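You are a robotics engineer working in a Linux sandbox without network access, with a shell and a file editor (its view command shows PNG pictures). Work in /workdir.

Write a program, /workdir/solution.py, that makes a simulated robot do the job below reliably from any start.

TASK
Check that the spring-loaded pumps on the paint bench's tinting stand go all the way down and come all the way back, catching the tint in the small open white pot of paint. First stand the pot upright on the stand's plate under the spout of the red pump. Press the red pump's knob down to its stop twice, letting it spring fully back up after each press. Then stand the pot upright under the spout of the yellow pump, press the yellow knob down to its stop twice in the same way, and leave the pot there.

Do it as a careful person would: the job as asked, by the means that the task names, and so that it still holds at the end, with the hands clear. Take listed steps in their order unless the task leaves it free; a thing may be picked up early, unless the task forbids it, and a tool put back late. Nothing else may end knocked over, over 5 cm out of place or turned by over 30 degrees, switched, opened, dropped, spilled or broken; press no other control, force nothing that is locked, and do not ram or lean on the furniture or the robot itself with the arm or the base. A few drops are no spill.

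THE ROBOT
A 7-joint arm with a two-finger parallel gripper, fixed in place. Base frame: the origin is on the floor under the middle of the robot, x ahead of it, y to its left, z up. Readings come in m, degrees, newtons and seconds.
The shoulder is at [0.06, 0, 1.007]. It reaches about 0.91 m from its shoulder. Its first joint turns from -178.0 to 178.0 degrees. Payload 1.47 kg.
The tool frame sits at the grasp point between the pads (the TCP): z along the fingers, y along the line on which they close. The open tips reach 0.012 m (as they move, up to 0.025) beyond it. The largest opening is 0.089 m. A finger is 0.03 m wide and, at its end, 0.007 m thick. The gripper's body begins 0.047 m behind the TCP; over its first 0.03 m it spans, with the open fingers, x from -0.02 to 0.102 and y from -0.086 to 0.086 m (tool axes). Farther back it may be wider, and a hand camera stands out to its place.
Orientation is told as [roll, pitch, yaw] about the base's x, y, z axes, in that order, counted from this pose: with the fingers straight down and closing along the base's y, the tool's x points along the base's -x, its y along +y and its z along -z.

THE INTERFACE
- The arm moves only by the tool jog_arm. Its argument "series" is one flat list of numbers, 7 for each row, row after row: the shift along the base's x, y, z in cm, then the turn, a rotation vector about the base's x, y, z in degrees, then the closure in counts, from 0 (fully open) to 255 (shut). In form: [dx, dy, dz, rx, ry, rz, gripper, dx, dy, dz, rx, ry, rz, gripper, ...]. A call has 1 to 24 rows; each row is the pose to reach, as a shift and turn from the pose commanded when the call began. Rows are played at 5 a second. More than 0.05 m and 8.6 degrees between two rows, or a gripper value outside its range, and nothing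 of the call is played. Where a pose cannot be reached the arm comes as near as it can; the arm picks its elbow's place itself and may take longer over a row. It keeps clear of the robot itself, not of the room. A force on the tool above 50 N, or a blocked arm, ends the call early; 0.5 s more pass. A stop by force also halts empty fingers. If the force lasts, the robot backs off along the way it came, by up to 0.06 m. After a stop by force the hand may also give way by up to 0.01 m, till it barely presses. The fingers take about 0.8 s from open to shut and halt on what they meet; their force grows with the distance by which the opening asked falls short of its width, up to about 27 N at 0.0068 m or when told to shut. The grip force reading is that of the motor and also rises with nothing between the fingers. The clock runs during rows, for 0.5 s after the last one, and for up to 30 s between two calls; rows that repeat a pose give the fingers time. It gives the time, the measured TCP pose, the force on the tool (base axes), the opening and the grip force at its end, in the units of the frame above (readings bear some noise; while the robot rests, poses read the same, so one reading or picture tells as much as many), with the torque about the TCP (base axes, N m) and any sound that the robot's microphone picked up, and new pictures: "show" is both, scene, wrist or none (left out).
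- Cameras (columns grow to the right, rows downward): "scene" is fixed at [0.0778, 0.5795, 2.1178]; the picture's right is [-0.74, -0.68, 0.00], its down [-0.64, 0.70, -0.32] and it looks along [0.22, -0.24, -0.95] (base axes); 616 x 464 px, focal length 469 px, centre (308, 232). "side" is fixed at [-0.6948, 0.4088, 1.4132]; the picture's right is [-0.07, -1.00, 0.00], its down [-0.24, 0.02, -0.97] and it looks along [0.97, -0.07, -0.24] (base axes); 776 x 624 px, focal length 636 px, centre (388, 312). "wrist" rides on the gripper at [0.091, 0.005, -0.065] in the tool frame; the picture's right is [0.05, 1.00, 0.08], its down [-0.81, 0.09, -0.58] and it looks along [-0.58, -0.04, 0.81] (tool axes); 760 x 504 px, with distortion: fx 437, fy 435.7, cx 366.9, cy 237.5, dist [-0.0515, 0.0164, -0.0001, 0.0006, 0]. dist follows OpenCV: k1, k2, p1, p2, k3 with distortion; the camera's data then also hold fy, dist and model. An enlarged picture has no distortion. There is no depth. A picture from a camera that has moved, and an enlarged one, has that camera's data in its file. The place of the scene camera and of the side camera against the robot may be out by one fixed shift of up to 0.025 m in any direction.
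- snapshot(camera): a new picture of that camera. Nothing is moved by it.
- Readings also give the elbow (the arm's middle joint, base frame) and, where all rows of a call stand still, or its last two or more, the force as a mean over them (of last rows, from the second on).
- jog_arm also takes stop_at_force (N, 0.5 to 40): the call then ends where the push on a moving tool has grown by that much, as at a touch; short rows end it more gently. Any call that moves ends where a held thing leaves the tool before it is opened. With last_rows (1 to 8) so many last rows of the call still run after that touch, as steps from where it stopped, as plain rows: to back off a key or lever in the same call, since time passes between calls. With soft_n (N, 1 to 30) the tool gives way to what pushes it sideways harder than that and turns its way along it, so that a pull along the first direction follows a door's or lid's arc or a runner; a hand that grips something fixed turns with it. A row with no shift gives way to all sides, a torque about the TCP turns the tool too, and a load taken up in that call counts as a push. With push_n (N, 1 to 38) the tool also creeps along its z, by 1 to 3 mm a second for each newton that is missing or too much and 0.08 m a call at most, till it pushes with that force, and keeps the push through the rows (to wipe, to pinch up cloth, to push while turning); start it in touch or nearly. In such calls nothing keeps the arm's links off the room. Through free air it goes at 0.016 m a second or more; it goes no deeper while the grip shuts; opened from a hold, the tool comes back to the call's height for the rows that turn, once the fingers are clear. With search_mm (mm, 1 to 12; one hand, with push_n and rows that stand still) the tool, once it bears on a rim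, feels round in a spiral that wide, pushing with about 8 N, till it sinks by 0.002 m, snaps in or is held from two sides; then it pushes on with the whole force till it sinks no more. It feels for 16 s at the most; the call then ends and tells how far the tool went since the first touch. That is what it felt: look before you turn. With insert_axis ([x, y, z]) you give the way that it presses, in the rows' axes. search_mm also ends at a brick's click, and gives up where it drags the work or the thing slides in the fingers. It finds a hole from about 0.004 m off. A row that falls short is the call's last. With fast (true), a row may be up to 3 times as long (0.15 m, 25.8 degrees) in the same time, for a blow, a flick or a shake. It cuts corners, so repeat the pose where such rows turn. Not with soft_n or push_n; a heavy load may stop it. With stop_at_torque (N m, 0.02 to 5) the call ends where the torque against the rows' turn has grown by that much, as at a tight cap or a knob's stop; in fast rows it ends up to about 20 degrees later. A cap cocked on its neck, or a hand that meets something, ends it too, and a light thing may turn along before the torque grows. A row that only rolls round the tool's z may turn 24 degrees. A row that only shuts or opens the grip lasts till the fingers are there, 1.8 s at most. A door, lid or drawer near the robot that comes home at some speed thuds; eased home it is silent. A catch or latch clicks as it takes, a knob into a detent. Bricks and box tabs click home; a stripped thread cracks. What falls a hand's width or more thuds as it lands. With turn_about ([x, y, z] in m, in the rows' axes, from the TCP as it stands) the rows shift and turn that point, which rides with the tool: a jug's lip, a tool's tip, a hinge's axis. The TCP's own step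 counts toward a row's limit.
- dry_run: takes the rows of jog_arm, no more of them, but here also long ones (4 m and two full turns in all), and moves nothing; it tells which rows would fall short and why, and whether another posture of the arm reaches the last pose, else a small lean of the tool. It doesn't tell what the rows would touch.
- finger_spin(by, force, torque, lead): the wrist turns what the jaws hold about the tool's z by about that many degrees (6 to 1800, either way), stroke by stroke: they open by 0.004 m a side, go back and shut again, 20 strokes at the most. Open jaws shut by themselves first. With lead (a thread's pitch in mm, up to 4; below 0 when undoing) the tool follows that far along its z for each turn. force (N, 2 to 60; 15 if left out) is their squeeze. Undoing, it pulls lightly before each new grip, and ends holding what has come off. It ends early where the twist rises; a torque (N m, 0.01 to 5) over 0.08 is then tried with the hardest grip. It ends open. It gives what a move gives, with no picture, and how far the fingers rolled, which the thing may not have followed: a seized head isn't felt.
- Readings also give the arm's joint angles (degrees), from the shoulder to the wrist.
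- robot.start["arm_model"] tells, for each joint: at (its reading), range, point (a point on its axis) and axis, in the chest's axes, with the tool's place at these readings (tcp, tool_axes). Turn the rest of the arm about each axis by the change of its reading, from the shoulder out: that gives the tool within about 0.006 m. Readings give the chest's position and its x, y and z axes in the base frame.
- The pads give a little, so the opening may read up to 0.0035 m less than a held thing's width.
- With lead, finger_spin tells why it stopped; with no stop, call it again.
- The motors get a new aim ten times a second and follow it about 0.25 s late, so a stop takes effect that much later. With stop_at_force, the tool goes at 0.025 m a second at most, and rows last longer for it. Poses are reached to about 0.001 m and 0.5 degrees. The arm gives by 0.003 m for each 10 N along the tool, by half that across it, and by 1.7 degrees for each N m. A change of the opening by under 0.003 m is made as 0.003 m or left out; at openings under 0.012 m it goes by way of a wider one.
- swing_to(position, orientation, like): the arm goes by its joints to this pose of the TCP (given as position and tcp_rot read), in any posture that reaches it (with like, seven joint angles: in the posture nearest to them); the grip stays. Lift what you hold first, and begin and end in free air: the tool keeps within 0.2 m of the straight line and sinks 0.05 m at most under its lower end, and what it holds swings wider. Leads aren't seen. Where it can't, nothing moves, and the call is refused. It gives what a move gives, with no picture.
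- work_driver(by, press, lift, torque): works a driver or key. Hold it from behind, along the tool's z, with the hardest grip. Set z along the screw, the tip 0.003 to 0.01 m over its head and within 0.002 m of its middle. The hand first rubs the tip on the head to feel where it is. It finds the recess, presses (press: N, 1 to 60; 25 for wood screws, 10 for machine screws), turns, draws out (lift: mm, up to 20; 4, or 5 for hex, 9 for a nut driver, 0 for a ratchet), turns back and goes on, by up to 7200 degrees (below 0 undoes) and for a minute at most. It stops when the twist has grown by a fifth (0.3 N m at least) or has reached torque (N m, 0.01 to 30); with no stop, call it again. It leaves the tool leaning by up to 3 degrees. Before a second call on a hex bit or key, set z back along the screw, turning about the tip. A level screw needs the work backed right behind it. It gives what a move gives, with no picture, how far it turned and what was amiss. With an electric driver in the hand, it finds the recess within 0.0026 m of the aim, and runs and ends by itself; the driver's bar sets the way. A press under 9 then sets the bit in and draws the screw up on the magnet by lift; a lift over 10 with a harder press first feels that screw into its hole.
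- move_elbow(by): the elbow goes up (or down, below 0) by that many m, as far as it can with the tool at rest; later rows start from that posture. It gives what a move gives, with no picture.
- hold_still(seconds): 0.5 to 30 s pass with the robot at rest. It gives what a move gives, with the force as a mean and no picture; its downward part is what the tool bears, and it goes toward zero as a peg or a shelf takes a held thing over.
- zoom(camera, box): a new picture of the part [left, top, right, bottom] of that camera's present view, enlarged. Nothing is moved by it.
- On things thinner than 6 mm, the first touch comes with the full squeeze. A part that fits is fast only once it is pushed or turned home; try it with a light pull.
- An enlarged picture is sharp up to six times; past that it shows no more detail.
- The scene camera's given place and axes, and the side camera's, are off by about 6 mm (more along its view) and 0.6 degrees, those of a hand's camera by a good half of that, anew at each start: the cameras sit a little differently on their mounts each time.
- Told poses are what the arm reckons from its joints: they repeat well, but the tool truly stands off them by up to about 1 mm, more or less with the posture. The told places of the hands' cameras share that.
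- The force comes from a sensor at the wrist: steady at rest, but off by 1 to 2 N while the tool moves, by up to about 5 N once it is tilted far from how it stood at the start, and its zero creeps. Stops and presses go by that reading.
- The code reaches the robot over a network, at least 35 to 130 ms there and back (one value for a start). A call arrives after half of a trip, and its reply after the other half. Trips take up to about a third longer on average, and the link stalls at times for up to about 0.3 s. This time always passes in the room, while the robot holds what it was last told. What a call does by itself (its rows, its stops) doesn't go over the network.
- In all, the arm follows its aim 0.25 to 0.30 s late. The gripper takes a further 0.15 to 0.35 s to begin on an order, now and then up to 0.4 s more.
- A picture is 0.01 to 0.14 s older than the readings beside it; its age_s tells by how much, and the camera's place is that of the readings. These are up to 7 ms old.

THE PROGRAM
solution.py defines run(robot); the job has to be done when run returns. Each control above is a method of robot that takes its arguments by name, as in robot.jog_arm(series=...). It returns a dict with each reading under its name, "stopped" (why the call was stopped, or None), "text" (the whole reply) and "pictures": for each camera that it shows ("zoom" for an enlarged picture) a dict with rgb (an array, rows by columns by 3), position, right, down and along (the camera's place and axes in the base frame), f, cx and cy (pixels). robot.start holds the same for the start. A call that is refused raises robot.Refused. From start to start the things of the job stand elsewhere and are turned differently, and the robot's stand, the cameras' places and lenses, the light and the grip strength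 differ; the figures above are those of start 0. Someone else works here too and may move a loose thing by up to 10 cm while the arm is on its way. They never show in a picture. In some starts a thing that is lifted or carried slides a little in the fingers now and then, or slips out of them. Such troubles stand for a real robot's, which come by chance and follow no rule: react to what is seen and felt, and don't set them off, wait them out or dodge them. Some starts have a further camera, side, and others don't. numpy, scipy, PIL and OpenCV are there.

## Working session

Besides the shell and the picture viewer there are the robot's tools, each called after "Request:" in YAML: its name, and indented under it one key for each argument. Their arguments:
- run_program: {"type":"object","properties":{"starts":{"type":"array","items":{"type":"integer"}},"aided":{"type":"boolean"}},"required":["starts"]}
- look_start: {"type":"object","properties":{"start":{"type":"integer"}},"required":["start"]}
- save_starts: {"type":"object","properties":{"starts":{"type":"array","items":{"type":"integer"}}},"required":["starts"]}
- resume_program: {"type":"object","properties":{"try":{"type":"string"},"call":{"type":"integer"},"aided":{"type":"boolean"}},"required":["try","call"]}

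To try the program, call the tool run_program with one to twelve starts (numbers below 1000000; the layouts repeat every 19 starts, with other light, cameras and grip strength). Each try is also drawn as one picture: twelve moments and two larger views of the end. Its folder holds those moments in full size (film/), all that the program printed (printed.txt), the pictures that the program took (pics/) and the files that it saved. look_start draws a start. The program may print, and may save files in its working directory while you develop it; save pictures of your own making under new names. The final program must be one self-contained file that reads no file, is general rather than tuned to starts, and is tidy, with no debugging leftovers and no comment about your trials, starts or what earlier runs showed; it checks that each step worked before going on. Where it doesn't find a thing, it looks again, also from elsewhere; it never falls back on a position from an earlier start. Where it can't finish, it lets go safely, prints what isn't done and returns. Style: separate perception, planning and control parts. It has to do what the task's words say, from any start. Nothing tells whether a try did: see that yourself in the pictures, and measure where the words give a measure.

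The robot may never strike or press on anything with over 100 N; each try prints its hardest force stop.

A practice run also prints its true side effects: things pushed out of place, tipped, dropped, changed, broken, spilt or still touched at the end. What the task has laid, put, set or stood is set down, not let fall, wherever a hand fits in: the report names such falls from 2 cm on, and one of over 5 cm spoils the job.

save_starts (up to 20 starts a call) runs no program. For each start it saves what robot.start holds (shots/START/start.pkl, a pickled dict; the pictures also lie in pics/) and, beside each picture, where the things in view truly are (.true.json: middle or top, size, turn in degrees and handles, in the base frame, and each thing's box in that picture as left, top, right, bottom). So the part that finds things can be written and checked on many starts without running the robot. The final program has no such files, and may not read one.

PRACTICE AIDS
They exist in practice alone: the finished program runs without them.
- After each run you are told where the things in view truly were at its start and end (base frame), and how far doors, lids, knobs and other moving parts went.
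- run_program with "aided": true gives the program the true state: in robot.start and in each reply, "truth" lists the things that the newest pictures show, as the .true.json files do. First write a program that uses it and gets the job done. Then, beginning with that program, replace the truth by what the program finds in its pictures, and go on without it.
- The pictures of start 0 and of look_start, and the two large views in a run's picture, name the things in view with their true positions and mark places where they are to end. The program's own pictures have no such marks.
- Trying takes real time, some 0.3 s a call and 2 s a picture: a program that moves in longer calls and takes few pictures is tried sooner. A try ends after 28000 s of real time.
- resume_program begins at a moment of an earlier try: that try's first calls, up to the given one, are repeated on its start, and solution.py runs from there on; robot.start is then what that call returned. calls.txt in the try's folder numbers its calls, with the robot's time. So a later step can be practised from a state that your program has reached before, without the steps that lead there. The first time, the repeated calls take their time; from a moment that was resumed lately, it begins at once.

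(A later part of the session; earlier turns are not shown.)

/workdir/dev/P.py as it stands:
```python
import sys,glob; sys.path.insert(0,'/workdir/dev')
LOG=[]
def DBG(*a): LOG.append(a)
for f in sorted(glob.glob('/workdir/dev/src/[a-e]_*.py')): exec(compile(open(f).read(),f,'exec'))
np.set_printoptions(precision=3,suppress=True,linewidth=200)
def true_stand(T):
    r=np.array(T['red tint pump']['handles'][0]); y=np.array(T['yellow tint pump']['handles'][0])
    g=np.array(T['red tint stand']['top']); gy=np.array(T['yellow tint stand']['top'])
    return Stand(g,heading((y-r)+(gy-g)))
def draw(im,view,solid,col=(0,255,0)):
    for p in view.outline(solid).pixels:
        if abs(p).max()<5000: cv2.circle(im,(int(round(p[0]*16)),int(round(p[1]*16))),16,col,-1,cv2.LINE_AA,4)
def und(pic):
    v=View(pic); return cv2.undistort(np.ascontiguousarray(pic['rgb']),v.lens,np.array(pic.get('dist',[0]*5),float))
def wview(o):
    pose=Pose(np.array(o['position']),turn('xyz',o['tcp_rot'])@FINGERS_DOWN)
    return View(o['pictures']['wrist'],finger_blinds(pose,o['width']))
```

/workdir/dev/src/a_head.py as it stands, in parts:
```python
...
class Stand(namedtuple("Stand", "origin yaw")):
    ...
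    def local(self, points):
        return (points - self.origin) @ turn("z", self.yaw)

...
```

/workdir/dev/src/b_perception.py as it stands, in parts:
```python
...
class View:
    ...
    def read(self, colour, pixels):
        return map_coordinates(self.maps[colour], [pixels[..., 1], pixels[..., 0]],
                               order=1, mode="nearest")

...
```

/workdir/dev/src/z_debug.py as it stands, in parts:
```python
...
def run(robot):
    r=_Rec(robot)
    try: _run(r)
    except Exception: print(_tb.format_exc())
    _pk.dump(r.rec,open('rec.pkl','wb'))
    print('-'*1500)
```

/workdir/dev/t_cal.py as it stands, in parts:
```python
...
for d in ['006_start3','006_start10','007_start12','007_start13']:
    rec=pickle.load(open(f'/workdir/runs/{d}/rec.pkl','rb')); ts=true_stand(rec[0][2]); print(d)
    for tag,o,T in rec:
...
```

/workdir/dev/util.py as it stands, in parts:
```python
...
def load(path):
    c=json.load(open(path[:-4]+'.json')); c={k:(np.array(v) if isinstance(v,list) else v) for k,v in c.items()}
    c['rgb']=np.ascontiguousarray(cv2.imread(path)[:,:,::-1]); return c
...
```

```bash
cd /workdir; sed -i "s/print('-'\*1500)/print(' '*2000)/" dev/src/z_debug.py; grep -v "press/rise" runs/010_start1/printed.txt | sed -E 's/ T \[[^]]*\]//; s/ \[-?0.0, -?0.0, -?0.0\] *$//; s/, /,/g' | cut -c1-260 | head -90
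```

```text
0 start 0.0 [0.3268,-0.0149,1.2291] F [0.0,0.0,0.0] w 0.0888 q [50,-38,-26,99,-17,114,-158] pot [0.5,0.063,0.919] 0 [-0.0,-0.0] 
1 survey/look_round/move 1.9 [0.3262,-0.015,1.299] F [-0.1,0.1,-0.2] w 0.0888 q [52,-27,-28,78,-15,125,-162] pot [0.5,0.063,0.919] 0 [-0.0,-0.0] 
2 survey/look_round/move 7.1 [0.3198,-0.1053,1.3167] F [0.3,0.0,-0.1] w 0.0888 q [17,-28,-18,81,-13,115,-74] pot [0.5,0.063,0.919] 0 [-0.0,-0.0] 
3 survey/look_round/move 12.7 [0.3339,-0.2345,1.3171] F [0.2,0.4,-0.5] w 0.0888 q [-19,-54,-9,128,-23,49,17] pot [0.5,0.063,0.919] 0
4 look_round/look/rise 14.1 [0.3337,-0.2346,1.3173] F [-0.06,0.41,-0.44] w 0.0888 q [-19,-54,-9,128,-23,49,17] pot [0.5,0.063,0.919] 0
   # stand [   0.4867   -0.2497    0.8826 -127.7256] 0.772
6 survey/go_to/move 16.2 [0.3011,-0.3066,1.3006] F [0.2,0.2,-0.5] w 0.0888 q [2,-63,-35,125,-18,49,-15] pot [0.5,0.063,0.919] 0
7 survey/look/rise 17.6 [0.3011,-0.3067,1.3005] F [0.18,0.37,-0.56] w 0.0888 q [2,-63,-35,125,-18,49,-15] pot [0.5,0.063,0.919] 0
   # stand [   0.4861   -0.2495    0.8822 -127.6865] 0.807
9 survey/go_to/move 21.7 [0.3646,-0.1705,1.3242] F [-0.2,0.5,-0.6] w 0.0888 q [10,-49,-12,114,-37,73,-55] pot [0.5,0.063,0.919] 0
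10 survey/look/rise 23.1 [0.3646,-0.1704,1.3243] F [-0.03,0.3,-0.35] w 0.0888 q [10,-49,-12,114,-36,73,-55] pot [0.5,0.063,0.919] 0
   # stand [   0.4813   -0.2559    0.8852 -127.6063] 0.913
12 survey/go_to/move 26.8 [0.379,-0.223,1.3742] F [-0.1,0.4,-0.3] w 0.0888 q [31,-20,-37,66,-27,105,-131] pot [0.5,0.063,0.919] 0
13 survey/look/rise 28.2 [0.3789,-0.223,1.3741] F [0.02,0.33,-0.27] w 0.0888 q [31,-20,-37,66,-27,105,-131] pot [0.5,0.063,0.919] 0
   # stand [   0.4849   -0.2597    0.8887 -127.545 ] 0.878
   # merged [ 0.4857 -0.2527  0.8883] -127.641 [-0.0031  0.0038  0.0042]
   # spout [ 0.002 -0.001  0.   ] 0.257 0.742
   # spout [0.001 0.001 0.   ] 0.191 0.688
14 stand_pot_under/grip/rise 30.7 [0.379,-0.2229,1.3741] F [0.03,0.3,-0.26] w 0.036 q [31,-20,-37,66,-27,105,-131] pot [0.5,0.063,0.919] 0
16 search_pot/go_to/move 35.0 [0.4467,0.0177,1.1484] F [0.1,0.1,-0.1] w 0.036 q [41,-30,-21,117,-27,81,-119] pot [0.5,0.063,0.919] 0
17 search_pot/look/rise 36.5 [0.4466,0.0174,1.1487] F [0.18,0.1,-0.08] w 0.036 q [41,-30,-21,117,-27,81,-119] pot [0.5,0.063,0.919] 0
   # pot [0.4986 0.0626 0.9638] 0.013 1.001 0.0 0.5994138 0.982
   # pot [0.4988 0.0626 0.9639] 0.4 1.001 0.0 0.5988759 0.982
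19 close_in/go_to/move 39.1 [0.4668,0.0282,1.0058] F [0.2,0.3,-0.4] w 0.036 q [37,-37,-26,151,-51,40,-112] pot [0.5,0.063,0.919] 0
20 close_in/look/rise 40.5 [0.4667,0.0285,1.0058] F [0.22,0.32,-0.26] w 0.036 q [37,-37,-26,151,-51,40,-111] pot [0.5,0.063,0.919] 0
   # pot [0.5    0.0627 0.9636] 0.138 1.0 0.0 0.6242234 0.859
   # pot [0.5    0.063  0.9636] 0.625 1.0 0.0 0.62471205 0.887
21 stand_pot_under/move_pot/rise 42.0 [0.4667,0.0285,1.0059] F [0.22,0.27,-0.28] w 0.036 q [37,-37,-26,151,-51,40,-111] pot [0.5,0.063,0.919] 0
22 stand_pot_under/move_pot/move 47.4 [0.4804,0.0258,0.9629] F [0.0,0.4,-0.3] w 0.036 q [35,-29,-29,153,-57,30,-107] pot [0.5,0.063,0.919] 0
23 move_pot/grip/rise 49.5 [0.4804,0.0259,0.963] F [0.18,0.34,-0.01] w 0.0096 q [35,-29,-29,153,-57,30,-106] pot [0.5,0.061,0.919] 0
24 stand_pot_under/move_pot/move 51.9 [0.4808,0.0255,0.9928] F [0.3,0.4,-3.6] w 0.0096 q [36,-33,-28,151,-52,35,-111] pot [0.5,0.061,0.949] 1
25 stand_pot_under/move_pot/move 61.0 [0.4594,-0.1731,0.9919] F [0.1,0.4,-3.5] w 0.0096 q [20,-33,-38,148,-59,38,-107] pot [0.493,-0.15,0.948] 1
26 stand_pot_under/move_pot/move 66.0 [0.4487,-0.271,0.9912] F [-0.2,0.5,-3.5] w 0.0096 q [17,-26,-46,141,-60,36,-105] pot [0.486,-0.255,0.947] 1
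27 let_go/set_down/move 68.9 [0.4487,-0.2712,0.9782] F [0.0,0.3,-2.3] w 0.0096 q [17,-24,-47,142,-61,34,-104] pot [0.486,-0.256,0.934] 1 [-0.0,-0.0,-0.0] STOP stopped in row 12: the force on the tool changed by as much as was asked; the commanded pose now lies
28 let_go/set_down/rise 70.3 [0.449,-0.2707,0.9783] F [0.02,-0.51,-0.93] w 0.0096 q [17,-24,-47,142,-61,34,-103] pot [0.487,-0.255,0.934] 1
29 let_go/set_down/rise 71.7 [0.449,-0.2708,0.9783] F [-0.13,-0.35,2.22] w 0.0096 q [17,-24,-47,142,-61,34,-103] pot [0.487,-0.255,0.934] 1
30 let_go/grip/rise 74.2 [0.4488,-0.2705,0.9781] F [0.1,0.38,-0.42] w 0.0364 q [17,-24,-47,142,-61,34,-103] pot [0.487,-0.255,0.934] 0
31 move_pot/let_go/move 77.2 [0.4416,-0.2608,1.0188] F [-0.1,0.2,-0.5] w 0.0364 q [16,-31,-42,140,-57,43,-107] pot [0.487,-0.255,0.934] 0
33 search_pot/go_to/move 80.1 [0.3895,-0.159,1.1628] F [-0.3,0.2,-0.3] w 0.0364 q [21,-35,-23,116,-31,87,-115] pot [0.487,-0.255,0.934] 0
34 search_pot/look/rise 81.5 [0.3895,-0.1595,1.1627] F [-0.16,0.16,-0.27] w 0.0364 q [21,-35,-24,116,-31,87,-115] pot [0.487,-0.255,0.934] 0
   # pot [ 0.4862 -0.2556  0.9782] 0.068 1.0 -0.0 0.73739713 1.0
   # pot [ 0.4855 -0.2541  0.9784] 1.637 1.001 0.0 0.7337569 1.0
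36 inspect/go_to/move 85.3 [0.4298,-0.1274,1.2805] F [-0.2,0.2,-0.6] w 0.0364 q [7,-38,-8,114,-30,69,-51] pot [0.487,-0.255,0.934] 0
37 inspect/look/rise 86.8 [0.4298,-0.1274,1.2804] F [-0.09,0.5,-0.51] w 0.0364 q [7,-38,-8,114,-30,69,-51] pot [0.487,-0.255,0.934] 0
   # pot [ 0.4849 -0.2566  0.9779] 0.066 0.999 -0.0 0.64921474 0.988
   # pot [ 0.4849 -0.255   0.9787] 1.369 1.002 0.0 0.6486896 0.988
   # knob [ 0.4859 -0.2518  0.8893  0.0006] 0.938
38 work_pump/grip/rise 88.9 [0.4298,-0.1274,1.2804] F [-0.1,0.52,-0.52] w 0.0 q [7,-38,-8,114,-30,69,-51] pot [0.487,-0.255,0.934] 0
39 dry work_pump/go_to/can_follow SHORT would fall short: row 1 (row 1: the arm is stretched; short by 0.01 m and 3.0 degrees; no clear posture reaches the last pose from here; it does with the tool turned by [-8.0,-13.0,0.0] degrees abou
40 dry work_pump/go_to/can_follow SHORT would fall short: row 2 (row 2: the arm is stretched; short by 0.011 m and 2.0 degrees; no clear posture reaches the last pose from here; it does with the tool turned by [-8.0,-13.0,0.0] degrees abo
41 dry work_pump/go_to/can_follow SHORT would fall short: row 2 (row 2: the arm is stretched; short by 0.011 m and 3.0 degrees; no clear posture reaches the last pose from here; it does with the tool turned by [-8.0,-13.0,0.0] degrees abo
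43 work_pump/go_to/move 93.5 [0.6144,-0.3516,1.2529] F [-0.2,0.5,-0.3] w 0.0 q [-18,28,-27,43,16,83,-5] pot [0.487,-0.255,0.934] 0
44 do/work_pump/brace 94.7 [0.6143,-0.3515,1.2531] F [0.1,0.6,-0.2] w 0.0 q [-11,31,-43,42,26,84,-8] pot [0.487,-0.255,0.934] 0
45 do/work_pump/brace 96.1 [0.6147,-0.3513,1.2534] F [-0.2,0.7,-0.1] w 0.0 q [-3,41,-81,40,57,93,-16] pot [0.487,-0.255,0.934] 0
46 do/work_pump/move 98.2 [0.6144,-0.3522,1.2316] F [0.0,0.4,-0.6] w 0.0 q [4,41,-83,50,55,88,-19] pot [0.487,-0.255,0.934] 0
   # press [1231.8 1229.6 1227.5 1226.1 1225.4 1223.6 1222.  1220.7 1219.1 1217.4 1215.6 1214.2 1213.4 1213.4] [ 0.   -0.04 -0.06  2.72  4.6   7.93 11.31 14.01 17.4  20.68 24.33 27.37 30.05 32.54] True
62 do/work_pump/move 125.0 [0.6142,-0.351,1.2537] F [-0.1,0.5,-0.3] w 0.0 q [-3,41,-79,40,56,93,-15] pot [0.487,-0.255,0.934] 0
63 do/work_pump/unbrace 126.9 [0.6137,-0.3516,1.2544] F [-0.2,0.4,-0.3] w 0.0 q [-26,26,-12,43,6,82,-2] pot [0.487,-0.255,0.934] 0
65 inspect/go_to/move 131.2 [0.4296,-0.1276,1.2796] F [-0.1,0.3,-0.5] w 0.0 q [-10,-37,0,115,-19,65,-59] pot [0.487,-0.255,0.934] 0
66 inspect/look/rise 132.7 [0.4301,-0.1273,1.2793] F [0.01,0.34,-0.42] w 0.0 q [-10,-37,0,115,-19,65,-59] pot [0.487,-0.255,0.934] 0
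   # pot [ 0.4853 -0.2562  0.9781] 0.071 0.999 -0.0 0.6154319 1.0
   # pot [ 0.4852 -0.255   0.9787] 1.151 1.001 0.0 0.6073669 1.0
   # knob [ 0.4865 -0.2523  0.8886  0.0004] 0.93
67 work_pump/grip/rise 134.2 [0.4301,-0.1273,1.2793] F [-0.01,0.34,-0.36] w 0.0 q [-10,-37,0,115,-19,65,-59] pot [0.487,-0.255,0.934] 0
68 dry work_pump/go_to/can_follow SHORT would fall short: row 1 (row 1: the arm is stretched; short by 0.011 m and 3.0 degrees; no clear posture reaches the last pose from here; it does with the tool turned by [-8.0,-13.0,0.0] degrees abo
69 dry work_pump/go_to/can_follow SHORT would fall short: row 2 (row 2: the arm is stretched; short by 0.012 m and 2.0 degrees; no clear posture reaches the last pose from here; it does with the tool turned by [-8.0,-13.0,0.0] degrees abo
70 dry work_pump/go_to/can_follow SHORT would fall short: row 2 (row 2: the arm is stretched; short by 0.011 m and 3.0 degrees; no clear posture reaches the last pose from here; it does with the tool turned by [-8.0,-13.0,0.0] degrees abo
72 work_pump/go_to/move 138.8 [0.6145,-0.3522,1.2538] F [-0.1,0.3,-0.3] w 0.0 q [-27,27,-9,41,5,83,-1] pot [0.487,-0.255,0.934] 0
73 do/work_pump/brace 140.2 [0.6148,-0.352,1.2531] F [0.4,0.6,-0.2] w 0.0 q [-13,30,-40,41,24,84,-8] pot [0.487,-0.255,0.934] 0
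74 do/work_pump/brace 141.6 [0.615,-0.3516,1.2535] F [0.1,0.7,-0.2] w 0.0 q [-4,39,-74,39,52,91,-14] pot [0.487,-0.255,0.934] 0
75 do/work_pump/move 143.6 [0.6139,-0.3518,1.2319] F [-0.1,0.5,-0.1] w 0.0 q [4,37,-77,52,49,85,-17] pot [0.487,-0.255,0.934] 0
   # press [1231.9 1229.8 1227.6 1226.1 1225.3 1224.  1222.1 1220.6 1218.9 1217.5 1216.1 1214.6 1213.5 1213.  1213. ] [ 0.   -0.03 -0.08  2.44  4.72  7.5  10.91 13.79 17.7  20.57 23.79 26.92 28.84 30.99 34.57] True
92 do/work_pump/move 171.9 [0.615,-0.3517,1.2534] F [-0.2,0.5,-0.2] w 0.0 q [-6,39,-72,38,51,92,-14] pot [0.487,-0.255,0.934] 0
93 do/work_pump/unbrace 173.4 [0.6151,-0.3511,1.254] F [0.1,0.0,-0.3] w 0.0 q [-15,30,-35,40,21,84,-7] pot [0.487,-0.255,0.934] 0
95 inspect/go_to/move 177.7 [0.43,-0.1282,1.2799] F [-0.1,0.6,-0.2] w 0.0 q [17,-39,-13,114,-36,73,-47] pot [0.487,-0.255,0.934] 0
96 inspect/look/rise 179.2 [0.43,-0.1284,1.2798] F [0.07,0.37,-0.32] w 0.0 q [17,-39,-13,113,-36,73,-47] pot [0.487,-0.255,0.934] 0
   # pot [ 0.4851 -0.2563  0.978 ] 0.08 0.999 -0.0 0.60787743 1.0
   # pot [ 0.4851 -0.2548  0.9788] 1.424 1.002 0.0 0.61077493 1.0
   # knob [ 0.4864 -0.2521  0.889   0.0005] 0.926
97 stand_pot_under/grip/rise 181.3 [0.43,-0.1284,1.2799] F [0.03,0.39,-0.29] w 0.0368 q [17,-39,-13,113,-36,73,-47] pot [0.487,-0.255,0.934] 0
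99 search_pot/go_to/move 185.2 [0.419,-0.1483,1.1638] F [0.1,0.3,0.0] w 0.0368 q [34,-34,-31,113,-35,88,-113] pot [0.487,-0.255,0.934] 0
100 search_pot/look/rise 186.6 [0.4189,-0.1484,1.1639] F [0.0,0.38,0.0] w 0.0368 q [34,-34,-31,113,-35,88,-113] pot [0.487,-0.255,0.934] 0
   # pot [ 0.4861 -0.2557  0.9784] 0.063 1.001 0.0 0.7089806 1.0
   # pot [ 0.4856 -0.2545  0.9786] 1.207 1.001 0.0 0.71054226 1.0
102 close_in/go_to/move 189.6 [0.4398,-0.2626,1.0199] F [0.0,-0.1,-0.3] w 0.0368 q [26,-36,-48,139,-63,49,-104] pot [0.487,-0.255,0.934] 0
103 close_in/look/rise 191.1 [0.4399,-0.2625,1.0204] F [-0.03,0.34,-0.13] w 0.0368 q [26,-36,-48,139,-63,49,-104] pot [0.487,-0.255,0.934] 0
   # pot [ 0.4863 -0.2552  0.9789] 0.104 1.0 0.001 1.0627848 0.994
   # pot [ 0.486  -0.2547  0.9786] 0.985 1.0 0.0 1.0560467 0.99
104 stand_pot_under/move_pot/rise 192.6 [0.4399,-0.2625,1.0204] F [-0.01,0.32,-0.15] w 0.0368 q [26,-36,-48,139,-63,49,-104] pot [0.487,-0.255,0.934] 0
105 stand_pot_under/move_pot/move 197.8 [0.4478,-0.2709,0.9781] F [0.1,0.6,-0.3] w 0.0368 q [27,-30,-55,141,-67,40,-101] pot [0.487,-0.255,0.934] 0
```

View /workdir/runs/010_start1/film.png

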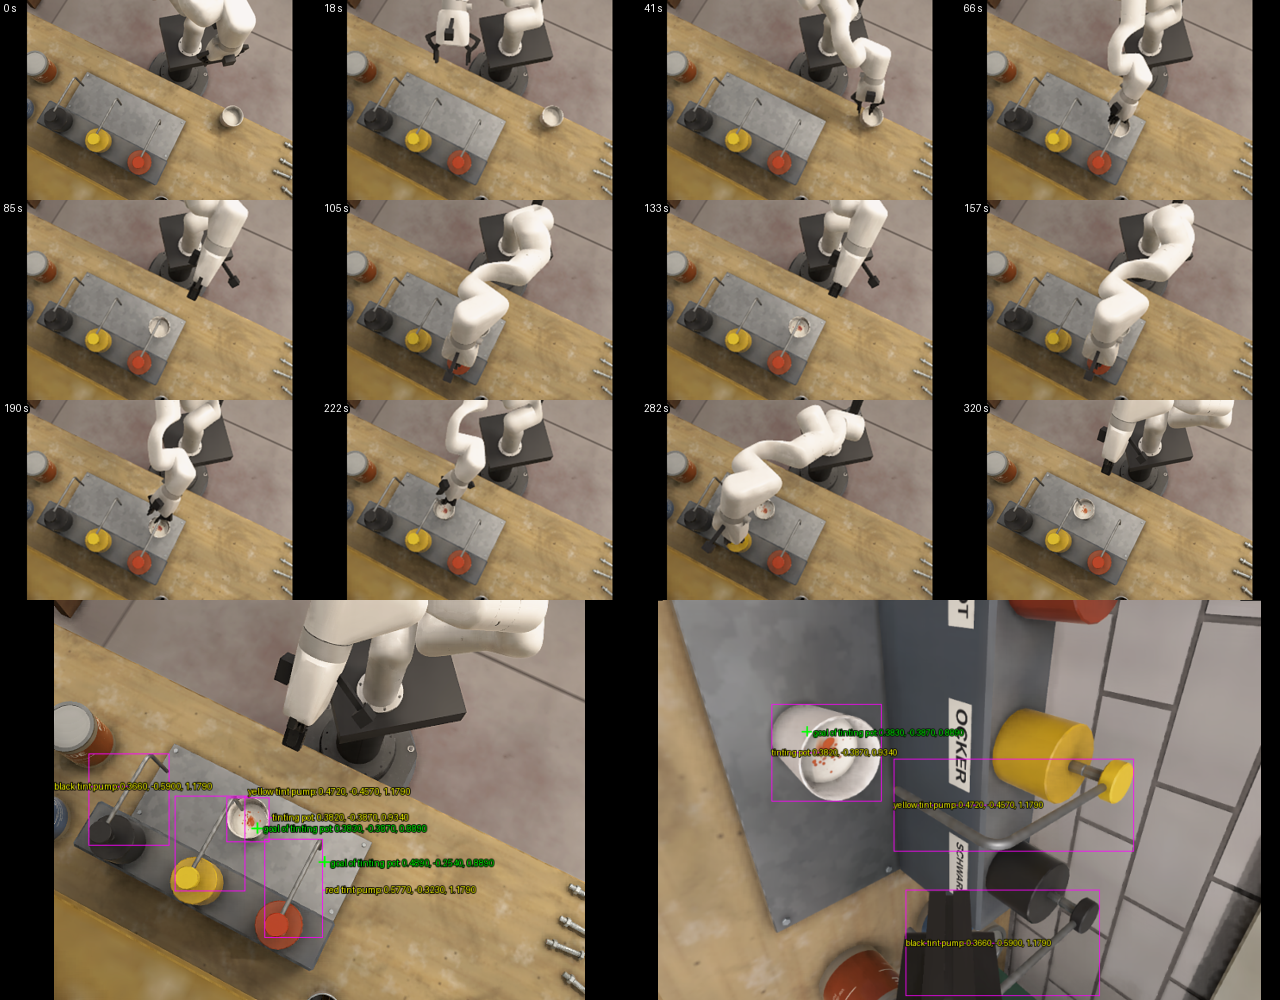

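```bash
cd /workdir && grep -h STOP runs/010_start1/printed.txt | head -1 | sed 's/.*STOP//'; grep -v "press/rise" runs/010_start1/printed.txt | sed -E 's/ [TF] \[[^]]*\]//g; s/ pot \[.*//; s/, /,/g' | cut -c1-230 | tail -n +100 | grep -v "dry\|look\|#$\|# knob\|grip"; cat > dev/summ.py <<'E'
import sys,re,glob,pickle,os
sys.path.insert(0,'/workdir/dev')
from P import *
import util
num=lambda s:[float(x) for x in re.findall(r'-?\d+\.?\d*(?:e-?\d+)?',s)]
for d in sorted(sum([glob.glob(f'/workdir/runs/{a}*') for a in sys.argv[1:]],[]),key=os.path.getmtime):
    L=open(d+'/printed.txt').read().splitlines(); L=[l for l in L if l.strip()]
    print('==',os.path.basename(d),L[-1][:150] if not L[-1].startswith('Done') else 'Done')
    try: T=pickle.load(open(d+'/rec.pkl','rb'))[-1][2]; ts=true_stand(T)
    except Exception: ts=None
    out=[]
    for l in L:
        if '# merged' in l:
            v=num(l); out.append(f'cam {np.round(np.array(v[4:7])*1000)}')
            if ts: out.append(f'standerr {np.round(ts.local(np.array(v[:3]))*1000)} {v[3]-ts.yaw:.1f}')
        if '# spout' in l: v=num(l); out.append(f'sp {np.hypot(*v[:2])*1000:.0f}/{v[-1]:.2f}')
    out.append('stand '+' '.join('%.2f'%num(l)[-1] for l in L if '# stand' in l))
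    ps=[num(l) for l in L if '# pot' in l][::2]; ks=[num(l) for l in L if '# knob' in l]
    if ps: out.append('pot n%d sup %.2f in %.2f'%(len(ps),min(p[-1] for p in ps),min(p[-2] for p in ps)))
    if ks: out.append('knob '+' '.join('%.1f'%(k[3]*1000) for k in ks)+' sup %.2f'%min(k[-1] for k in ks))
    print('  ',' | '.join(out)); out=[]; q=None; Q=[]
    for l in L:
        m=re.search(r' q (\[[^]]*\])',l)
        if m: q=eval(m.group(1)); Q.append(q)
        if '# press' in l:
            z,f=[np.array(num(x)) for x in re.findall(r'\[[^]]*\]',l)[:2]]; i=np.argmax(f>1)
            out.append(f'{z[i]-z[-1]:.1f}mm {f[-1]:.0f}N J3={q[2]} J4={q[3]} {l.split()[-1][0]}')
    if Q: print('  ',' | '.join(out),'maxq',np.abs(Q).max(0))
    for l in L:
        if ('STOP' in l and not ('set_down/move' in l and 'as was asked' in l)) or 'sound' in l or 'Error' in l or ('SHORT' in l and 'work_pump' not in l): print('    !',re.sub(r' T \[[^]]*\]','',l)[:330])
E
python dev/summ.py 010
```

```text
 stopped in row 12: the force on the tool changed by as much as was asked; the commanded pose now lies on the row's line, as far along as the tool got
116 search_pot/go_to/move 224.5 [0.3214,-0.2633,1.1648] w 0.0372 q [16,-38,-31,115,-38,92,-109]
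119 inspect/go_to/move 229.2 [0.3262,-0.262,1.2799] w 0.0372 q [5,-51,-23,117,-33,70,-69]
126 work_pump/go_to/move 237.7 [0.51,-0.4871,1.2536] w 0.0 q [-29,35,-46,35,32,87,-9]
127 do/work_pump/brace 238.8 [0.5104,-0.4871,1.2536] w 0.0 q [-26,38,-61,34,45,91,-11]
128 do/work_pump/move 240.9 [0.5108,-0.4868,1.2319] w 0.0 q [-16,35,-65,48,41,84,-14]
   # press [1232.2 1229.6 1226.7 1226.  1224.9 1223.5 1222.1 1220.4 1218.9 1217.3 1215.9 1214.5 1213.5 1213.2] [ 0.    0.08 -0.03  2.4   4.7   7.3  10.42 13.44 16.51 19.5  22.4  25.06 27.32 30.7 ] True
144 do/work_pump/move 267.8 [0.5101,-0.4872,1.2532] w 0.0 q [-25,38,-61,35,45,90,-11]
145 do/work_pump/unbrace 268.9 [0.5104,-0.4867,1.2542] w 0.0 q [-28,35,-48,35,33,88,-9]
147 inspect/go_to/move 273.6 [0.3255,-0.2628,1.2792] w 0.0 q [9,-53,-24,117,-37,73,-66]
154 work_pump/go_to/move 281.6 [0.5109,-0.4867,1.2539] w 0.0 q [-27,35,-50,36,34,87,-9]
155 do/work_pump/brace 282.9 [0.5109,-0.4865,1.2538] w 0.0 q [-27,35,-50,36,34,87,-9]
156 do/work_pump/brace 284.4 [0.5136,-0.4834,1.2555] w 0.0 q [-23,46,-90,33,70,98,-15]
157 do/work_pump/move 286.6 [0.5069,-0.4895,1.2299] w 0.0 q [-13,46,-93,47,68,93,-20]
   # press [1230.1 1228.3 1226.2 1225.4 1223.8 1222.1 1220.5 1218.7 1217.2 1215.7 1214.1 1213.4 1213.3] [ 0.    0.    2.5   4.11  7.42 10.6  14.16 17.63 20.16 24.15 26.84 30.72 33.99] True
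172 do/work_pump/move 312.2 [0.5104,-0.487,1.2542] w 0.0 q [-25,45,-87,30,70,98,-14]
173 do/work_pump/unbrace 313.9 [0.5105,-0.4869,1.254] w 0.0 q [-25,45,-87,30,70,98,-14]
175 inspect/go_to/move 318.6 [0.3263,-0.2618,1.2795] w 0.0 q [66,54,-155,114,53,86,-135]
Done: both pumps went down to their stops and came back twice.
--------------------------------------------------------------------------------------------------------------------------------------------------------------------------------------------------------------------------------------
== 010_start12 ------------------------------------------------------------------------------------------------------------------------------------------------------
   cam [ 6. -1. -9.] | standerr [ 0. -1.  1.] 0.3 | sp 2/0.80 | sp 1/0.70 | stand 0.78 0.77 0.90 0.90 | pot n12 sup 0.97 in 0.60 | knob 0.6 0.7 0.5 1.2 1.1 1.1 sup 0.95
   12.4mm 31N J3=81 J4=57 T | 12.8mm 30N J3=75 J4=58 T | 12.9mm 28N J3=101 J4=57 T | 12.3mm 29N J3=68 J4=59 T maxq [ 78  63 155 173  66 124 149]
== 010_start1 ------------------------------------------------------------------------------------------------------------------------------------------------------
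   cam [-3.  4.  4.] | standerr [ 1. -3. -1.] 0.8 | sp 2/0.74 | sp 1/0.69 | stand 0.77 0.81 0.91 0.88 | pot n12 sup 0.86 in 0.60 | knob 0.6 0.4 0.5 0.9 1.1 1.0 sup 0.93
   12.7mm 33N J3=-83 J4=50 T | 13.1mm 35N J3=-77 J4=52 T | 12.8mm 31N J3=-66 J4=48 T | 12.9mm 34N J3=-93 J4=47 T maxq [ 66  63 155 153  72 125 162]
```

Request:
run_program:
  starts: [2,4,5,6,7,8,9,11,14,15,16,17]
  aided: true

```text
start 2: the program ran to its end; ended at 343 s after 204 calls; force stops 0; side effects: none; picture: runs/011_start2/film.png
truly, at the start (base frame, m): tinting pot middle [0.13, 0.518, 0.917], turned -151.0 degrees; red tint stand top [0.305, 0.422, 0.887], turned -42.0 degrees; red tint pump middle [0.381, 0.506, 1.177], slid to -0.0 (shut 0.0, open 0.013); yellow tint stand top [0.432, 0.308, 0.887], turned -42.0 degrees; yellow tint pump middle [0.507, 0.392, 1.177], slid to -0.0 (shut 0.0, open 0.013); black tint pump middle [0.633, 0.278, 1.177], slid to -0.0 (shut 0.0, open 0.013)
truly, at the end (base frame, m): tinting pot middle [0.432, 0.307, 0.932], turned 163.0 degrees; red tint stand top [0.305, 0.422, 0.887], turned -42.0 degrees; red tint pump middle [0.381, 0.506, 1.177], slid to -0.0 (shut 0.0, open 0.013); yellow tint stand top [0.432, 0.308, 0.887], turned -42.0 degrees; yellow tint pump middle [0.507, 0.392, 1.177], slid to -0.0 (shut 0.0, open 0.013); black tint pump middle [0.633, 0.278, 1.177], slid to -0.0 (shut 0.0, open 0.013)
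truly, parts that move: red tint pump slides from 0 (shut) to 13 (open) mm: -0 at the start, -0 to 13 on the way, -0 at the end; yellow tint pump slides from 0 (shut) to 13 (open) mm: -0 at the start, -0 to 13 on the way, -0 at the end; black tint pump slides from 0 (shut) to 13 (open) mm: -0 at the start, -0 to -0 on the way, -0 at the end
6  15.08 17.2  21.35] True
200 do/work_pump/move 336.3 [0.5413, 0.4305, 1.253] F [-0.1, 0.9, -0.9] T [-0.08, -0.05, -0.05] w 0.0 q [46, 34, -13, 27, 9, 94, -2] pot [0.432, 0.307, 0.932] 0 [-0.0, -0.0, -0.0] 
201 do/work_pump/unbrace 337.2 [0.5416, 0.4304, 1.2524] F [0.1, 1.1, -0.9] T [-0.09, -0.03, -0.05] w 0.0 q [46, 34, -13, 27, 9, 94, -2] pot [0.432, 0.307, 0.932] 0 [-0.0, -0.0, -0.0] 
203 inspect/go_to/move 341.8 [0.2777, 0.2823, 1.2647] F [0.4, 1.7, -1.2] T [-0.07, -0.05, -0.1] w 0.0 q [69, -48, -7, 123, -17, 63, -73] pot [0.432, 0.307, 0.932] 0 [-0.0, -0.0, -0.0] 
204 inspect/look/rise 343.4 [0.2776, 0.2823, 1.2646] F [-0.2, 1.5, -0.95] T [-0.07, -0.09, -0.13] w 0.0 q [69, -48, -7, 124, -17, 63, -73] pot [0.432, 0.307, 0.932] 0 [-0.0, -0.0, -0.0] 
   # pot [0.4333 0.3079 0.9771] 0.074 0.999 -0.0 0.59631914 1.0
   # pot [0.4316 0.3079 0.9777] 1.607 1.002 0.0 0.5969629 1.0
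   # knob [0.3008 0.42   0.8897 0.0013] 0.959
Done: both pumps went down to their stops and came back twice.
------------------------------------------------------------------------------------------------------------------------------------------------------------------------------------------------------------------------------------------------------------------------------------------------------------------------------------------------------------------------------------------------------------------------------------------------------------------------------------------------------------------------------------------------------------------------------------------------------------------------------------------------------------------------------------------------------------------------------------------------------------------------------------------------------------------------------------------------------------------------------------------------------------------------------------------------------------------------------------------------------------------------------------------------------------------------------------------------------------------------------------------------------------------------------------------------------------------------------------------------------------------------------------------------------------------------------------------------------------------------------------------------------------------------------------------------------------------------------------------------------------------------------------------------------------

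start 4: the program ran to its end; ended at 293 s after 151 calls; force stops 0; side effects: none; picture: runs/011_start4/film.png
truly, at the start (base frame, m): tinting pot middle [0.458, -0.078, 0.92], turned -28.0 degrees; red tint stand top [0.468, -0.245, 0.89], turned -130.0 degrees; red tint pump middle [0.555, -0.317, 1.18], slid to -0.0 (shut 0.0, open 0.013); yellow tint stand top [0.36, -0.376, 0.89], turned -130.0 degrees; yellow tint pump middle [0.446, -0.448, 1.18], slid to -0.0 (shut 0.0, open 0.013)
truly, at the end (base frame, m): tinting pot middle [0.359, -0.377, 0.935], turned -67.0 degrees; red tint stand top [0.468, -0.245, 0.89], turned -130.0 degrees; red tint pump middle [0.555, -0.317, 1.18], slid to -0.0 (shut 0.0, open 0.013); yellow tint stand top [0.36, -0.376, 0.89], turned -130.0 degrees; yellow tint pump middle [0.446, -0.448, 1.18], slid to -0.0 (shut 0.0, open 0.013); black tint pump middle [0.338, -0.579, 1.18], slid to -0.0 (shut 0.0, open 0.013)
truly, parts that move: red tint pump slides from 0 (shut) to 13 (open) mm: -0 at the start, -0 to 13 on the way, -0 at the end; yellow tint pump slides from 0 (shut) to 13 (open) mm: -0 at the start, -0 to 13 on the way, -0 at the end; black tint pump slides from 0 (shut) to 13 (open) mm: -0 at the start, -0 to -0 on the way, -0 at the end
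rue
147 do/work_pump/move 284.8 [0.4862, -0.479, 1.2546] F [-0.7, 0.6, 0.9] T [-0.02, -0.08, 0.03] w 0.0 q [-30, 47, -95, 26, 79, 107, -13] pot [0.359, -0.377, 0.935] 0 [-0.0, -0.0, -0.0] 
148 do/work_pump/unbrace 286.8 [0.4852, -0.48, 1.2554] F [-0.8, 0.5, 0.5] T [-0.03, -0.1, 0.03] w 0.0 q [-29, 46, -93, 26, 76, 106, -13] pot [0.359, -0.377, 0.935] 0 [-0.0, -0.0, -0.0] 
150 inspect/go_to/move 291.5 [0.3304, -0.245, 1.2914] F [-0.9, 0.3, 0.6] T [0.03, -0.05, 0.04] w 0.0 q [57, 59, -156, 112, 59, 94, -135] pot [0.359, -0.377, 0.935] 0 [-0.0, -0.0, -0.0] 
151 inspect/look/rise 292.9 [0.3305, -0.2452, 1.2913] F [-0.9, 0.35, 0.58] T [0.02, -0.02, 0.02] w 0.0 q [57, 59, -156, 112, 59, 94, -135] pot [0.359, -0.377, 0.935] 0 [-0.0, -0.0, -0.0] 
   # pot [ 0.3603 -0.3795  0.9796] 0.103 0.999 -0.0 0.55795175 0.954
   # pot [ 0.36   -0.3777  0.9807] 1.605 1.003 0.001 0.5656148 0.98
   # knob [ 0.4663 -0.2422  0.8942  0.0011] 0.971
Done: both pumps went down to their stops and came back twice.
---------------------------------------------------------------------------------------------------------------------------------------------------------------------------------------------------------------------------------------------------------------------------------------------------------------------------------------------------------------------------------------------------------------------------------------------------------------------------------------------------------------------------------------------------------------------------------------------------------------------------------------------------------------------------------------------------------------------------------------------------------------------------------------------------------------------------------------------------------------------------------------------------------------------------------------------------------------------------------------------------------------------------------------------------------------------------------------------------------------------------------------------------------------------------------------------------------------------------------------------------------------------------------------------------------------------------------------------------------------------------------------------------------------------------------------------------------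---------------------------------------------------------------------------------------------------

start 5: the program ran to its end; ended at 320 s after 170 calls; force stops 0; side effects: none; picture: runs/011_start5/film.png
truly, at the start (base frame, m): tinting pot middle [0.588, -0.065, 0.923], turned 156.0 degrees; red tint stand top [0.367, -0.364, 0.892], turned -142.0 degrees; red tint pump middle [0.437, -0.452, 1.183], slid to -0.0 (shut 0.0, open 0.013); yellow tint stand top [0.234, -0.469, 0.892], turned -142.0 degrees; yellow tint pump middle [0.304, -0.557, 1.183], slid to -0.0 (shut 0.0, open 0.013)
truly, at the end (base frame, m): tinting pot middle [0.232, -0.469, 0.938], turned 98.0 degrees; red tint stand top [0.367, -0.364, 0.892], turned -142.0 degrees; red tint pump middle [0.437, -0.452, 1.183], slid to -0.0 (shut 0.0, open 0.013); yellow tint stand top [0.234, -0.469, 0.892], turned -142.0 degrees; yellow tint pump middle [0.304, -0.557, 1.183], slid to -0.0 (shut 0.0, open 0.013); black tint pump middle [0.17, -0.663, 1.183], slid to -0.0 (shut 0.0, open 0.013)
truly, parts that move: red tint pump slides from 0 (shut) to 13 (open) mm: -0 at the start, -0 to 13 on the way, -0 at the end; yellow tint pump slides from 0 (shut) to 13 (open) mm: -0 at the start, -0 to 13 on the way, -0 at the end; black tint pump slides from 0 (shut) to 13 (open) mm: -0 at the start, -0 to -0 on the way, -0 at the end
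 do/work_pump/move 312.7 [0.3322, -0.5967, 1.2592] F [-0.1, 0.3, -0.2] T [-0.03, -0.01, -0.02] w 0.0 q [-43, 37, -61, 35, 43, 91, -11] pot [0.232, -0.469, 0.938] 0 [-0.0, -0.0, -0.0] 
167 do/work_pump/unbrace 314.0 [0.3319, -0.5967, 1.2592] F [0.1, 0.5, -0.4] T [-0.06, 0.02, -0.03] w 0.0 q [-43, 37, -61, 35, 43, 91, -11] pot [0.232, -0.469, 0.938] 0 [-0.0, -0.0, -0.0] 
169 inspect/go_to/move 319.0 [0.2355, -0.3178, 1.2694] F [-0.4, 0.4, -0.3] T [-0.03, -0.04, -0.01] w 0.0 q [78, 48, -165, 120, 36, 72, -127] pot [0.232, -0.469, 0.938] 0 [-0.0, -0.0, -0.0] 
170 inspect/look/rise 320.4 [0.2355, -0.318, 1.2694] F [-0.44, 0.39, -0.25] T [-0.03, -0.05, -0.01] w 0.0 q [78, 48, -165, 120, 36, 72, -126] pot [0.232, -0.469, 0.938] 0 [-0.0, -0.0, -0.0] 
   # pot [ 0.23   -0.4707  0.983 ] 0.078 0.997 -0.001 0.6551986 0.985
   # pot [ 0.2307 -0.4686  0.9839] 1.93 1.0 0.0 0.65785104 1.0
   # knob [ 0.3634 -0.3597  0.8941  0.0009] 0.915
Done: both pumps went down to their stops and came back twice.
---------------------------------------------------------------------------------------------------------------------------------------------------------------------------------------------------------------------------------------------------------------------------------------------------------------------------------------------------------------------------------------------------------------------------------------------------------------------------------------------------------------------------------------------------------------------------------------------------------------------------------------------------------------------------------------------------------------------------------------------------------------------------------------------------------------------------------------------------------------------------------------------------------------------------------------------------------------------------------------------------------------------------------------------------------------------------------------------------------------------------------------------------------------------------------------------------------------------------------------------------------------------------------------------------------------------------------------------------------------------------------------------------------------------------------------------------------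---------------------------------------------------------------------------------------------------

start 6: the program ran to its end; ended at 337 s after 183 calls; force stops 0; side effects: none; picture: runs/011_start6/film.png
truly, at the start (base frame, m): tinting pot middle [0.391, 0.36, 0.927], turned -128.0 degrees; red tint stand top [0.523, 0.028, 0.896], turned -92.0 degrees; red tint pump middle [0.635, 0.024, 1.187], slid to -0.0 (shut 0.0, open 0.013); yellow tint stand top [0.516, -0.142, 0.896], turned -92.0 degrees; yellow tint pump middle [0.629, -0.146, 1.187], slid to -0.0 (shut 0.0, open 0.013); black tint pump middle [0.623, -0.316, 1.187], slid to -0.0 (shut 0.0, open 0.013)
truly, at the end (base frame, m): tinting pot middle [0.514, -0.141, 0.942], turned 170.0 degrees; red tint stand top [0.523, 0.028, 0.896], turned -92.0 degrees; red tint pump middle [0.635, 0.024, 1.187], slid to -0.0 (shut 0.0, open 0.013); yellow tint stand top [0.516, -0.142, 0.896], turned -92.0 degrees; yellow tint pump middle [0.629, -0.146, 1.187], slid to -0.0 (shut 0.0, open 0.013); black tint pump middle [0.623, -0.316, 1.187], slid to -0.0 (shut 0.0, open 0.013)
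truly, parts that move: red tint pump slides from 0 (shut) to 13 (open) mm: -0 at the start, -0 to 13 on the way, -0 at the end; yellow tint pump slides from 0 (shut) to 13 (open) mm: -0 at the start, -0 to 13 on the way, -0 at the end; black tint pump slides from 0 (shut) to 13 (open) mm: -0 at the start, -0 to -0 on the way, -0 at the end
.55 28.73] True
179 do/work_pump/move 329.6 [0.6783, -0.1489, 1.2627] F [0.0, -0.2, 0.6] T [0.06, 0.04, 0.02] w 0.0 q [-6, 34, -23, 26, 16, 96, -3] pot [0.514, -0.141, 0.942] 0 [-0.0, -0.0, -0.0] 
180 do/work_pump/unbrace 330.5 [0.6782, -0.1489, 1.2626] F [0.0, -0.2, 0.4] T [0.06, 0.03, 0.02] w 0.0 q [-6, 34, -23, 26, 16, 96, -4] pot [0.514, -0.141, 0.942] 0 [-0.0, -0.0, -0.0] 
182 inspect/go_to/move 335.1 [0.3981, -0.0538, 1.2784] F [0.2, -0.1, 0.5] T [0.04, 0.08, 0.02] w 0.0 q [25, -52, -16, 121, -23, 68, -76] pot [0.514, -0.141, 0.942] 0 [-0.0, -0.0, -0.0] 
183 inspect/look/rise 336.5 [0.3984, -0.0539, 1.2784] F [0.16, -0.11, 0.33] T [0.03, 0.08, 0.02] w 0.0 q [25, -52, -16, 121, -22, 68, -76] pot [0.514, -0.141, 0.942] 0 [-0.0, -0.0, -0.0] 
   # pot [ 0.5153 -0.1407  0.9876] 0.085 0.999 -0.0 0.64186263 1.0
   # pot [ 0.5141 -0.1394  0.9884] 1.576 1.002 0.001 0.64173067 1.0
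   # knob [0.5198 0.0314 0.9001 0.001 ] 0.951
Done: both pumps went down to their stops and came back twice.
------------------------------------------------------------------------------------------------------------------------------------------------------------------------------------------------------------------------------------------------------------------------------------------------------------------------------------------------------------------------------------------------------------------------------------------------------------------------------------------------------------------------------------------------------------------------------------------------------------------------------------------------------------------------------------------------------------------------------------------------------------------------------------------------------------------------------------------------------------------------------------------------------------------------------------------------------------------------------------------------------------------------------------------------------------------------------------------------------------------------------------------------------------------------------------------------------------------------------------------------------------------------------------------------------------------------------------------------------------------------------------------------------------------------------------------------------------------------------------------------------------------------------------------------------------

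start 7: the program ran to its end; ended at 318 s after 165 calls; force stops 0; side effects: none; picture: runs/011_start7/film.png
truly, at the start (base frame, m): tinting pot middle [0.406, 0.492, 0.935], turned 104.0 degrees; red tint stand top [0.526, 0.06, 0.905], turned -96.0 degrees; red tint pump middle [0.637, 0.048, 1.195], slid to -0.0 (shut 0.0, open 0.013); yellow tint stand top [0.508, -0.109, 0.905], turned -96.0 degrees; yellow tint pump middle [0.62, -0.121, 1.195], slid to -0.0 (shut 0.0, open 0.013); black tint pump middle [0.602, -0.29, 1.195], slid to -0.0 (shut 0.0, open 0.013)
truly, at the end (base frame, m): tinting pot middle [0.508, -0.112, 0.95], turned 28.0 degrees; red tint stand top [0.526, 0.06, 0.905], turned -96.0 degrees; red tint pump middle [0.637, 0.048, 1.195], slid to -0.0 (shut 0.0, open 0.013); yellow tint stand top [0.508, -0.109, 0.905], turned -96.0 degrees; yellow tint pump middle [0.62, -0.121, 1.195], slid to -0.0 (shut 0.0, open 0.013); black tint pump middle [0.602, -0.29, 1.195], slid to -0.0 (shut 0.0, open 0.013)
truly, parts that move: red tint pump slides from 0 (shut) to 13 (open) mm: -0 at the start, -0 to 13 on the way, -0 at the end; yellow tint pump slides from 0 (shut) to 13 (open) mm: -0 at the start, -0 to 13 on the way, -0 at the end; black tint pump slides from 0 (shut) to 13 (open) mm: -0 at the start, -0 to -0 on the way, -0 at the end; counting scale article dial turns from 0 (shut) to 120 (open) degrees: 0 at the start, 0 to 0 on the way, 0 at the end
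ork_pump/move 309.9 [0.6705, -0.1274, 1.2719] F [-0.3, 0.1, 0.1] T [0.0, -0.05, -0.01] w 0.0 q [146, -35, -117, 32, -43, 98, 11] pot [0.508, -0.112, 0.95] 0 [-0.0, -0.0, -0.0, 0.0] 
162 do/work_pump/unbrace 311.0 [0.6703, -0.1274, 1.2717] F [-0.1, 0.2, 0.0] T [0.0, -0.02, -0.02] w 0.0 q [150, -32, -134, 34, -29, 95, 8] pot [0.508, -0.112, 0.95] 0 [-0.0, -0.0, -0.0, 0.0] 
164 inspect/go_to/move 316.2 [0.4084, -0.0223, 1.3081] F [-0.3, 0.2, 0.2] T [0.0, -0.04, -0.04] w 0.0 q [63, -54, -20, 110, -49, 89, -50] pot [0.508, -0.112, 0.95] 0 [-0.0, -0.0, -0.0, 0.0] 
165 inspect/look/rise 317.6 [0.4084, -0.0223, 1.3081] F [-0.22, 0.12, 0.15] T [0.0, -0.04, -0.03] w 0.0 q [63, -54, -20, 110, -49, 89, -50] pot [0.508, -0.112, 0.95] 0 [-0.0, -0.0, -0.0, 0.0] 
   # pot [ 0.5087 -0.1108  0.9959] 0.143 0.998 -0.0 0.6851205 1.0
   # pot [ 0.5081 -0.1105  0.9962] 0.837 0.999 -0.0 0.6850097 1.0
   # knob [0.5261 0.0613 0.9051 0.0002] 0.952
Done: both pumps went down to their stops and came back twice.
---------------------------------------------------------------------------------------------------------------------------------------------------------------------------------------------------------------------------------------------------------------------------------------------------------------------------------------------------------------------------------------------------------------------------------------------------------------------------------------------------------------------------------------------------------------------------------------------------------------------------------------------------------------------------------------------------------------------------------------------------------------------------------------------------------------------------------------------------------------------------------------------------------------------------------------------------------------------------------------------------------------------------------------------------------------------------------------------------------------------------------------------------------------------------------------------------------------------------------------------------------------------------------------------------------------------------------------------------------------------------------------------------------------------------------------------------------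---------------------------------------------------------------------------------------------------

start 8: the program ran to its end; ended at 341 s after 194 calls; force stops 0; side effects: none; picture: runs/011_start8/film.png
truly, at the start (base frame, m): tinting pot middle [0.571, -0.149, 0.92], turned 62.0 degrees; red tint stand top [0.412, -0.335, 0.89], turned -135.0 degrees; red tint pump middle [0.491, -0.415, 1.18], slid to -0.0 (shut 0.0, open 0.013); yellow tint stand top [0.291, -0.455, 0.89], turned -135.0 degrees; yellow tint pump middle [0.371, -0.535, 1.18], slid to -0.0 (shut 0.0, open 0.013)
truly, at the end (base frame, m): tinting pot middle [0.291, -0.456, 0.935], turned 12.0 degrees; red tint stand top [0.412, -0.335, 0.89], turned -135.0 degrees; red tint pump middle [0.491, -0.415, 1.18], slid to -0.0 (shut 0.0, open 0.013); yellow tint stand top [0.291, -0.455, 0.89], turned -135.0 degrees; yellow tint pump middle [0.371, -0.535, 1.18], slid to -0.0 (shut 0.0, open 0.013); black tint pump middle [0.25, -0.655, 1.18], slid to -0.0 (shut 0.0, open 0.013)
truly, parts that move: red tint pump slides from 0 (shut) to 13 (open) mm: -0 at the start, -0 to 13 on the way, -0 at the end; yellow tint pump slides from 0 (shut) to 13 (open) mm: -0 at the start, -0 to 13 on the way, -0 at the end; black tint pump slides from 0 (shut) to 13 (open) mm: -0 at the start, -0 to -0 on the way, -0 at the end
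True
190 do/work_pump/move 332.8 [0.4037, -0.5687, 1.2554] F [-0.2, 0.0, 0.3] T [0.01, 0.0, 0.01] w 0.0 q [-38, 42, -72, 30, 55, 94, -12] pot [0.291, -0.456, 0.935] 0 [-0.0, -0.0, -0.0] 
191 do/work_pump/unbrace 334.6 [0.4035, -0.5691, 1.2551] F [-0.1, -0.5, 0.0] T [0.06, 0.01, 0.02] w 0.0 q [-52, 32, -15, 34, 10, 86, -3] pot [0.291, -0.456, 0.935] 0 [-0.0, -0.0, -0.0] 
193 inspect/go_to/move 339.8 [0.2802, -0.3065, 1.2715] F [-0.3, -0.5, -0.6] T [0.01, -0.07, 0.05] w 0.0 q [-25, -46, -17, 120, -16, 62, -85] pot [0.291, -0.456, 0.935] 0 [-0.0, -0.0, -0.0] 
194 inspect/look/rise 341.2 [0.2802, -0.3068, 1.2715] F [-0.19, -0.72, -0.62] T [0.02, -0.07, 0.06] w 0.0 q [-25, -46, -17, 120, -16, 62, -85] pot [0.291, -0.456, 0.935] 0 [-0.0, -0.0, -0.0] 
   # pot [ 0.2896 -0.4567  0.9792] 0.062 0.999 -0.0 0.6928616 1.0
   # pot [ 0.2896 -0.4556  0.9795] 1.02 1.001 0.0 0.69170713 1.0
   # knob [ 0.4092 -0.3308  0.8905  0.0009] 0.965
Done: both pumps went down to their stops and came back twice.
---------------------------------------------------------------------------------------------------------------------------------------------------------------------------------------------------------------------------------------------------------------------------------------------------------------------------------------------------------------------------------------------------------------------------------------------------------------------------------------------------------------------------------------------------------------------------------------------------------------------------------------------------------------------------------------------------------------------------------------------------------------------------------------------------------------------------------------------------------------------------------------------------------------------------------------------------------------------------------------------------------------------------------------------------------------------------------------------------------------------------------------------------------------------------------------------------------------------------------------------------------------------------------------------------------------------------------------------------------------------------------------------------------------------------------------------------------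---------------------------------------------------------------------------------------------------

start 9: the program ran to its end; ended at 170 s after 91 calls; force stops 0; side effects: tint pot tipped; spilled 158 ml or g; something was spilt; picture: runs/011_start9/film.png
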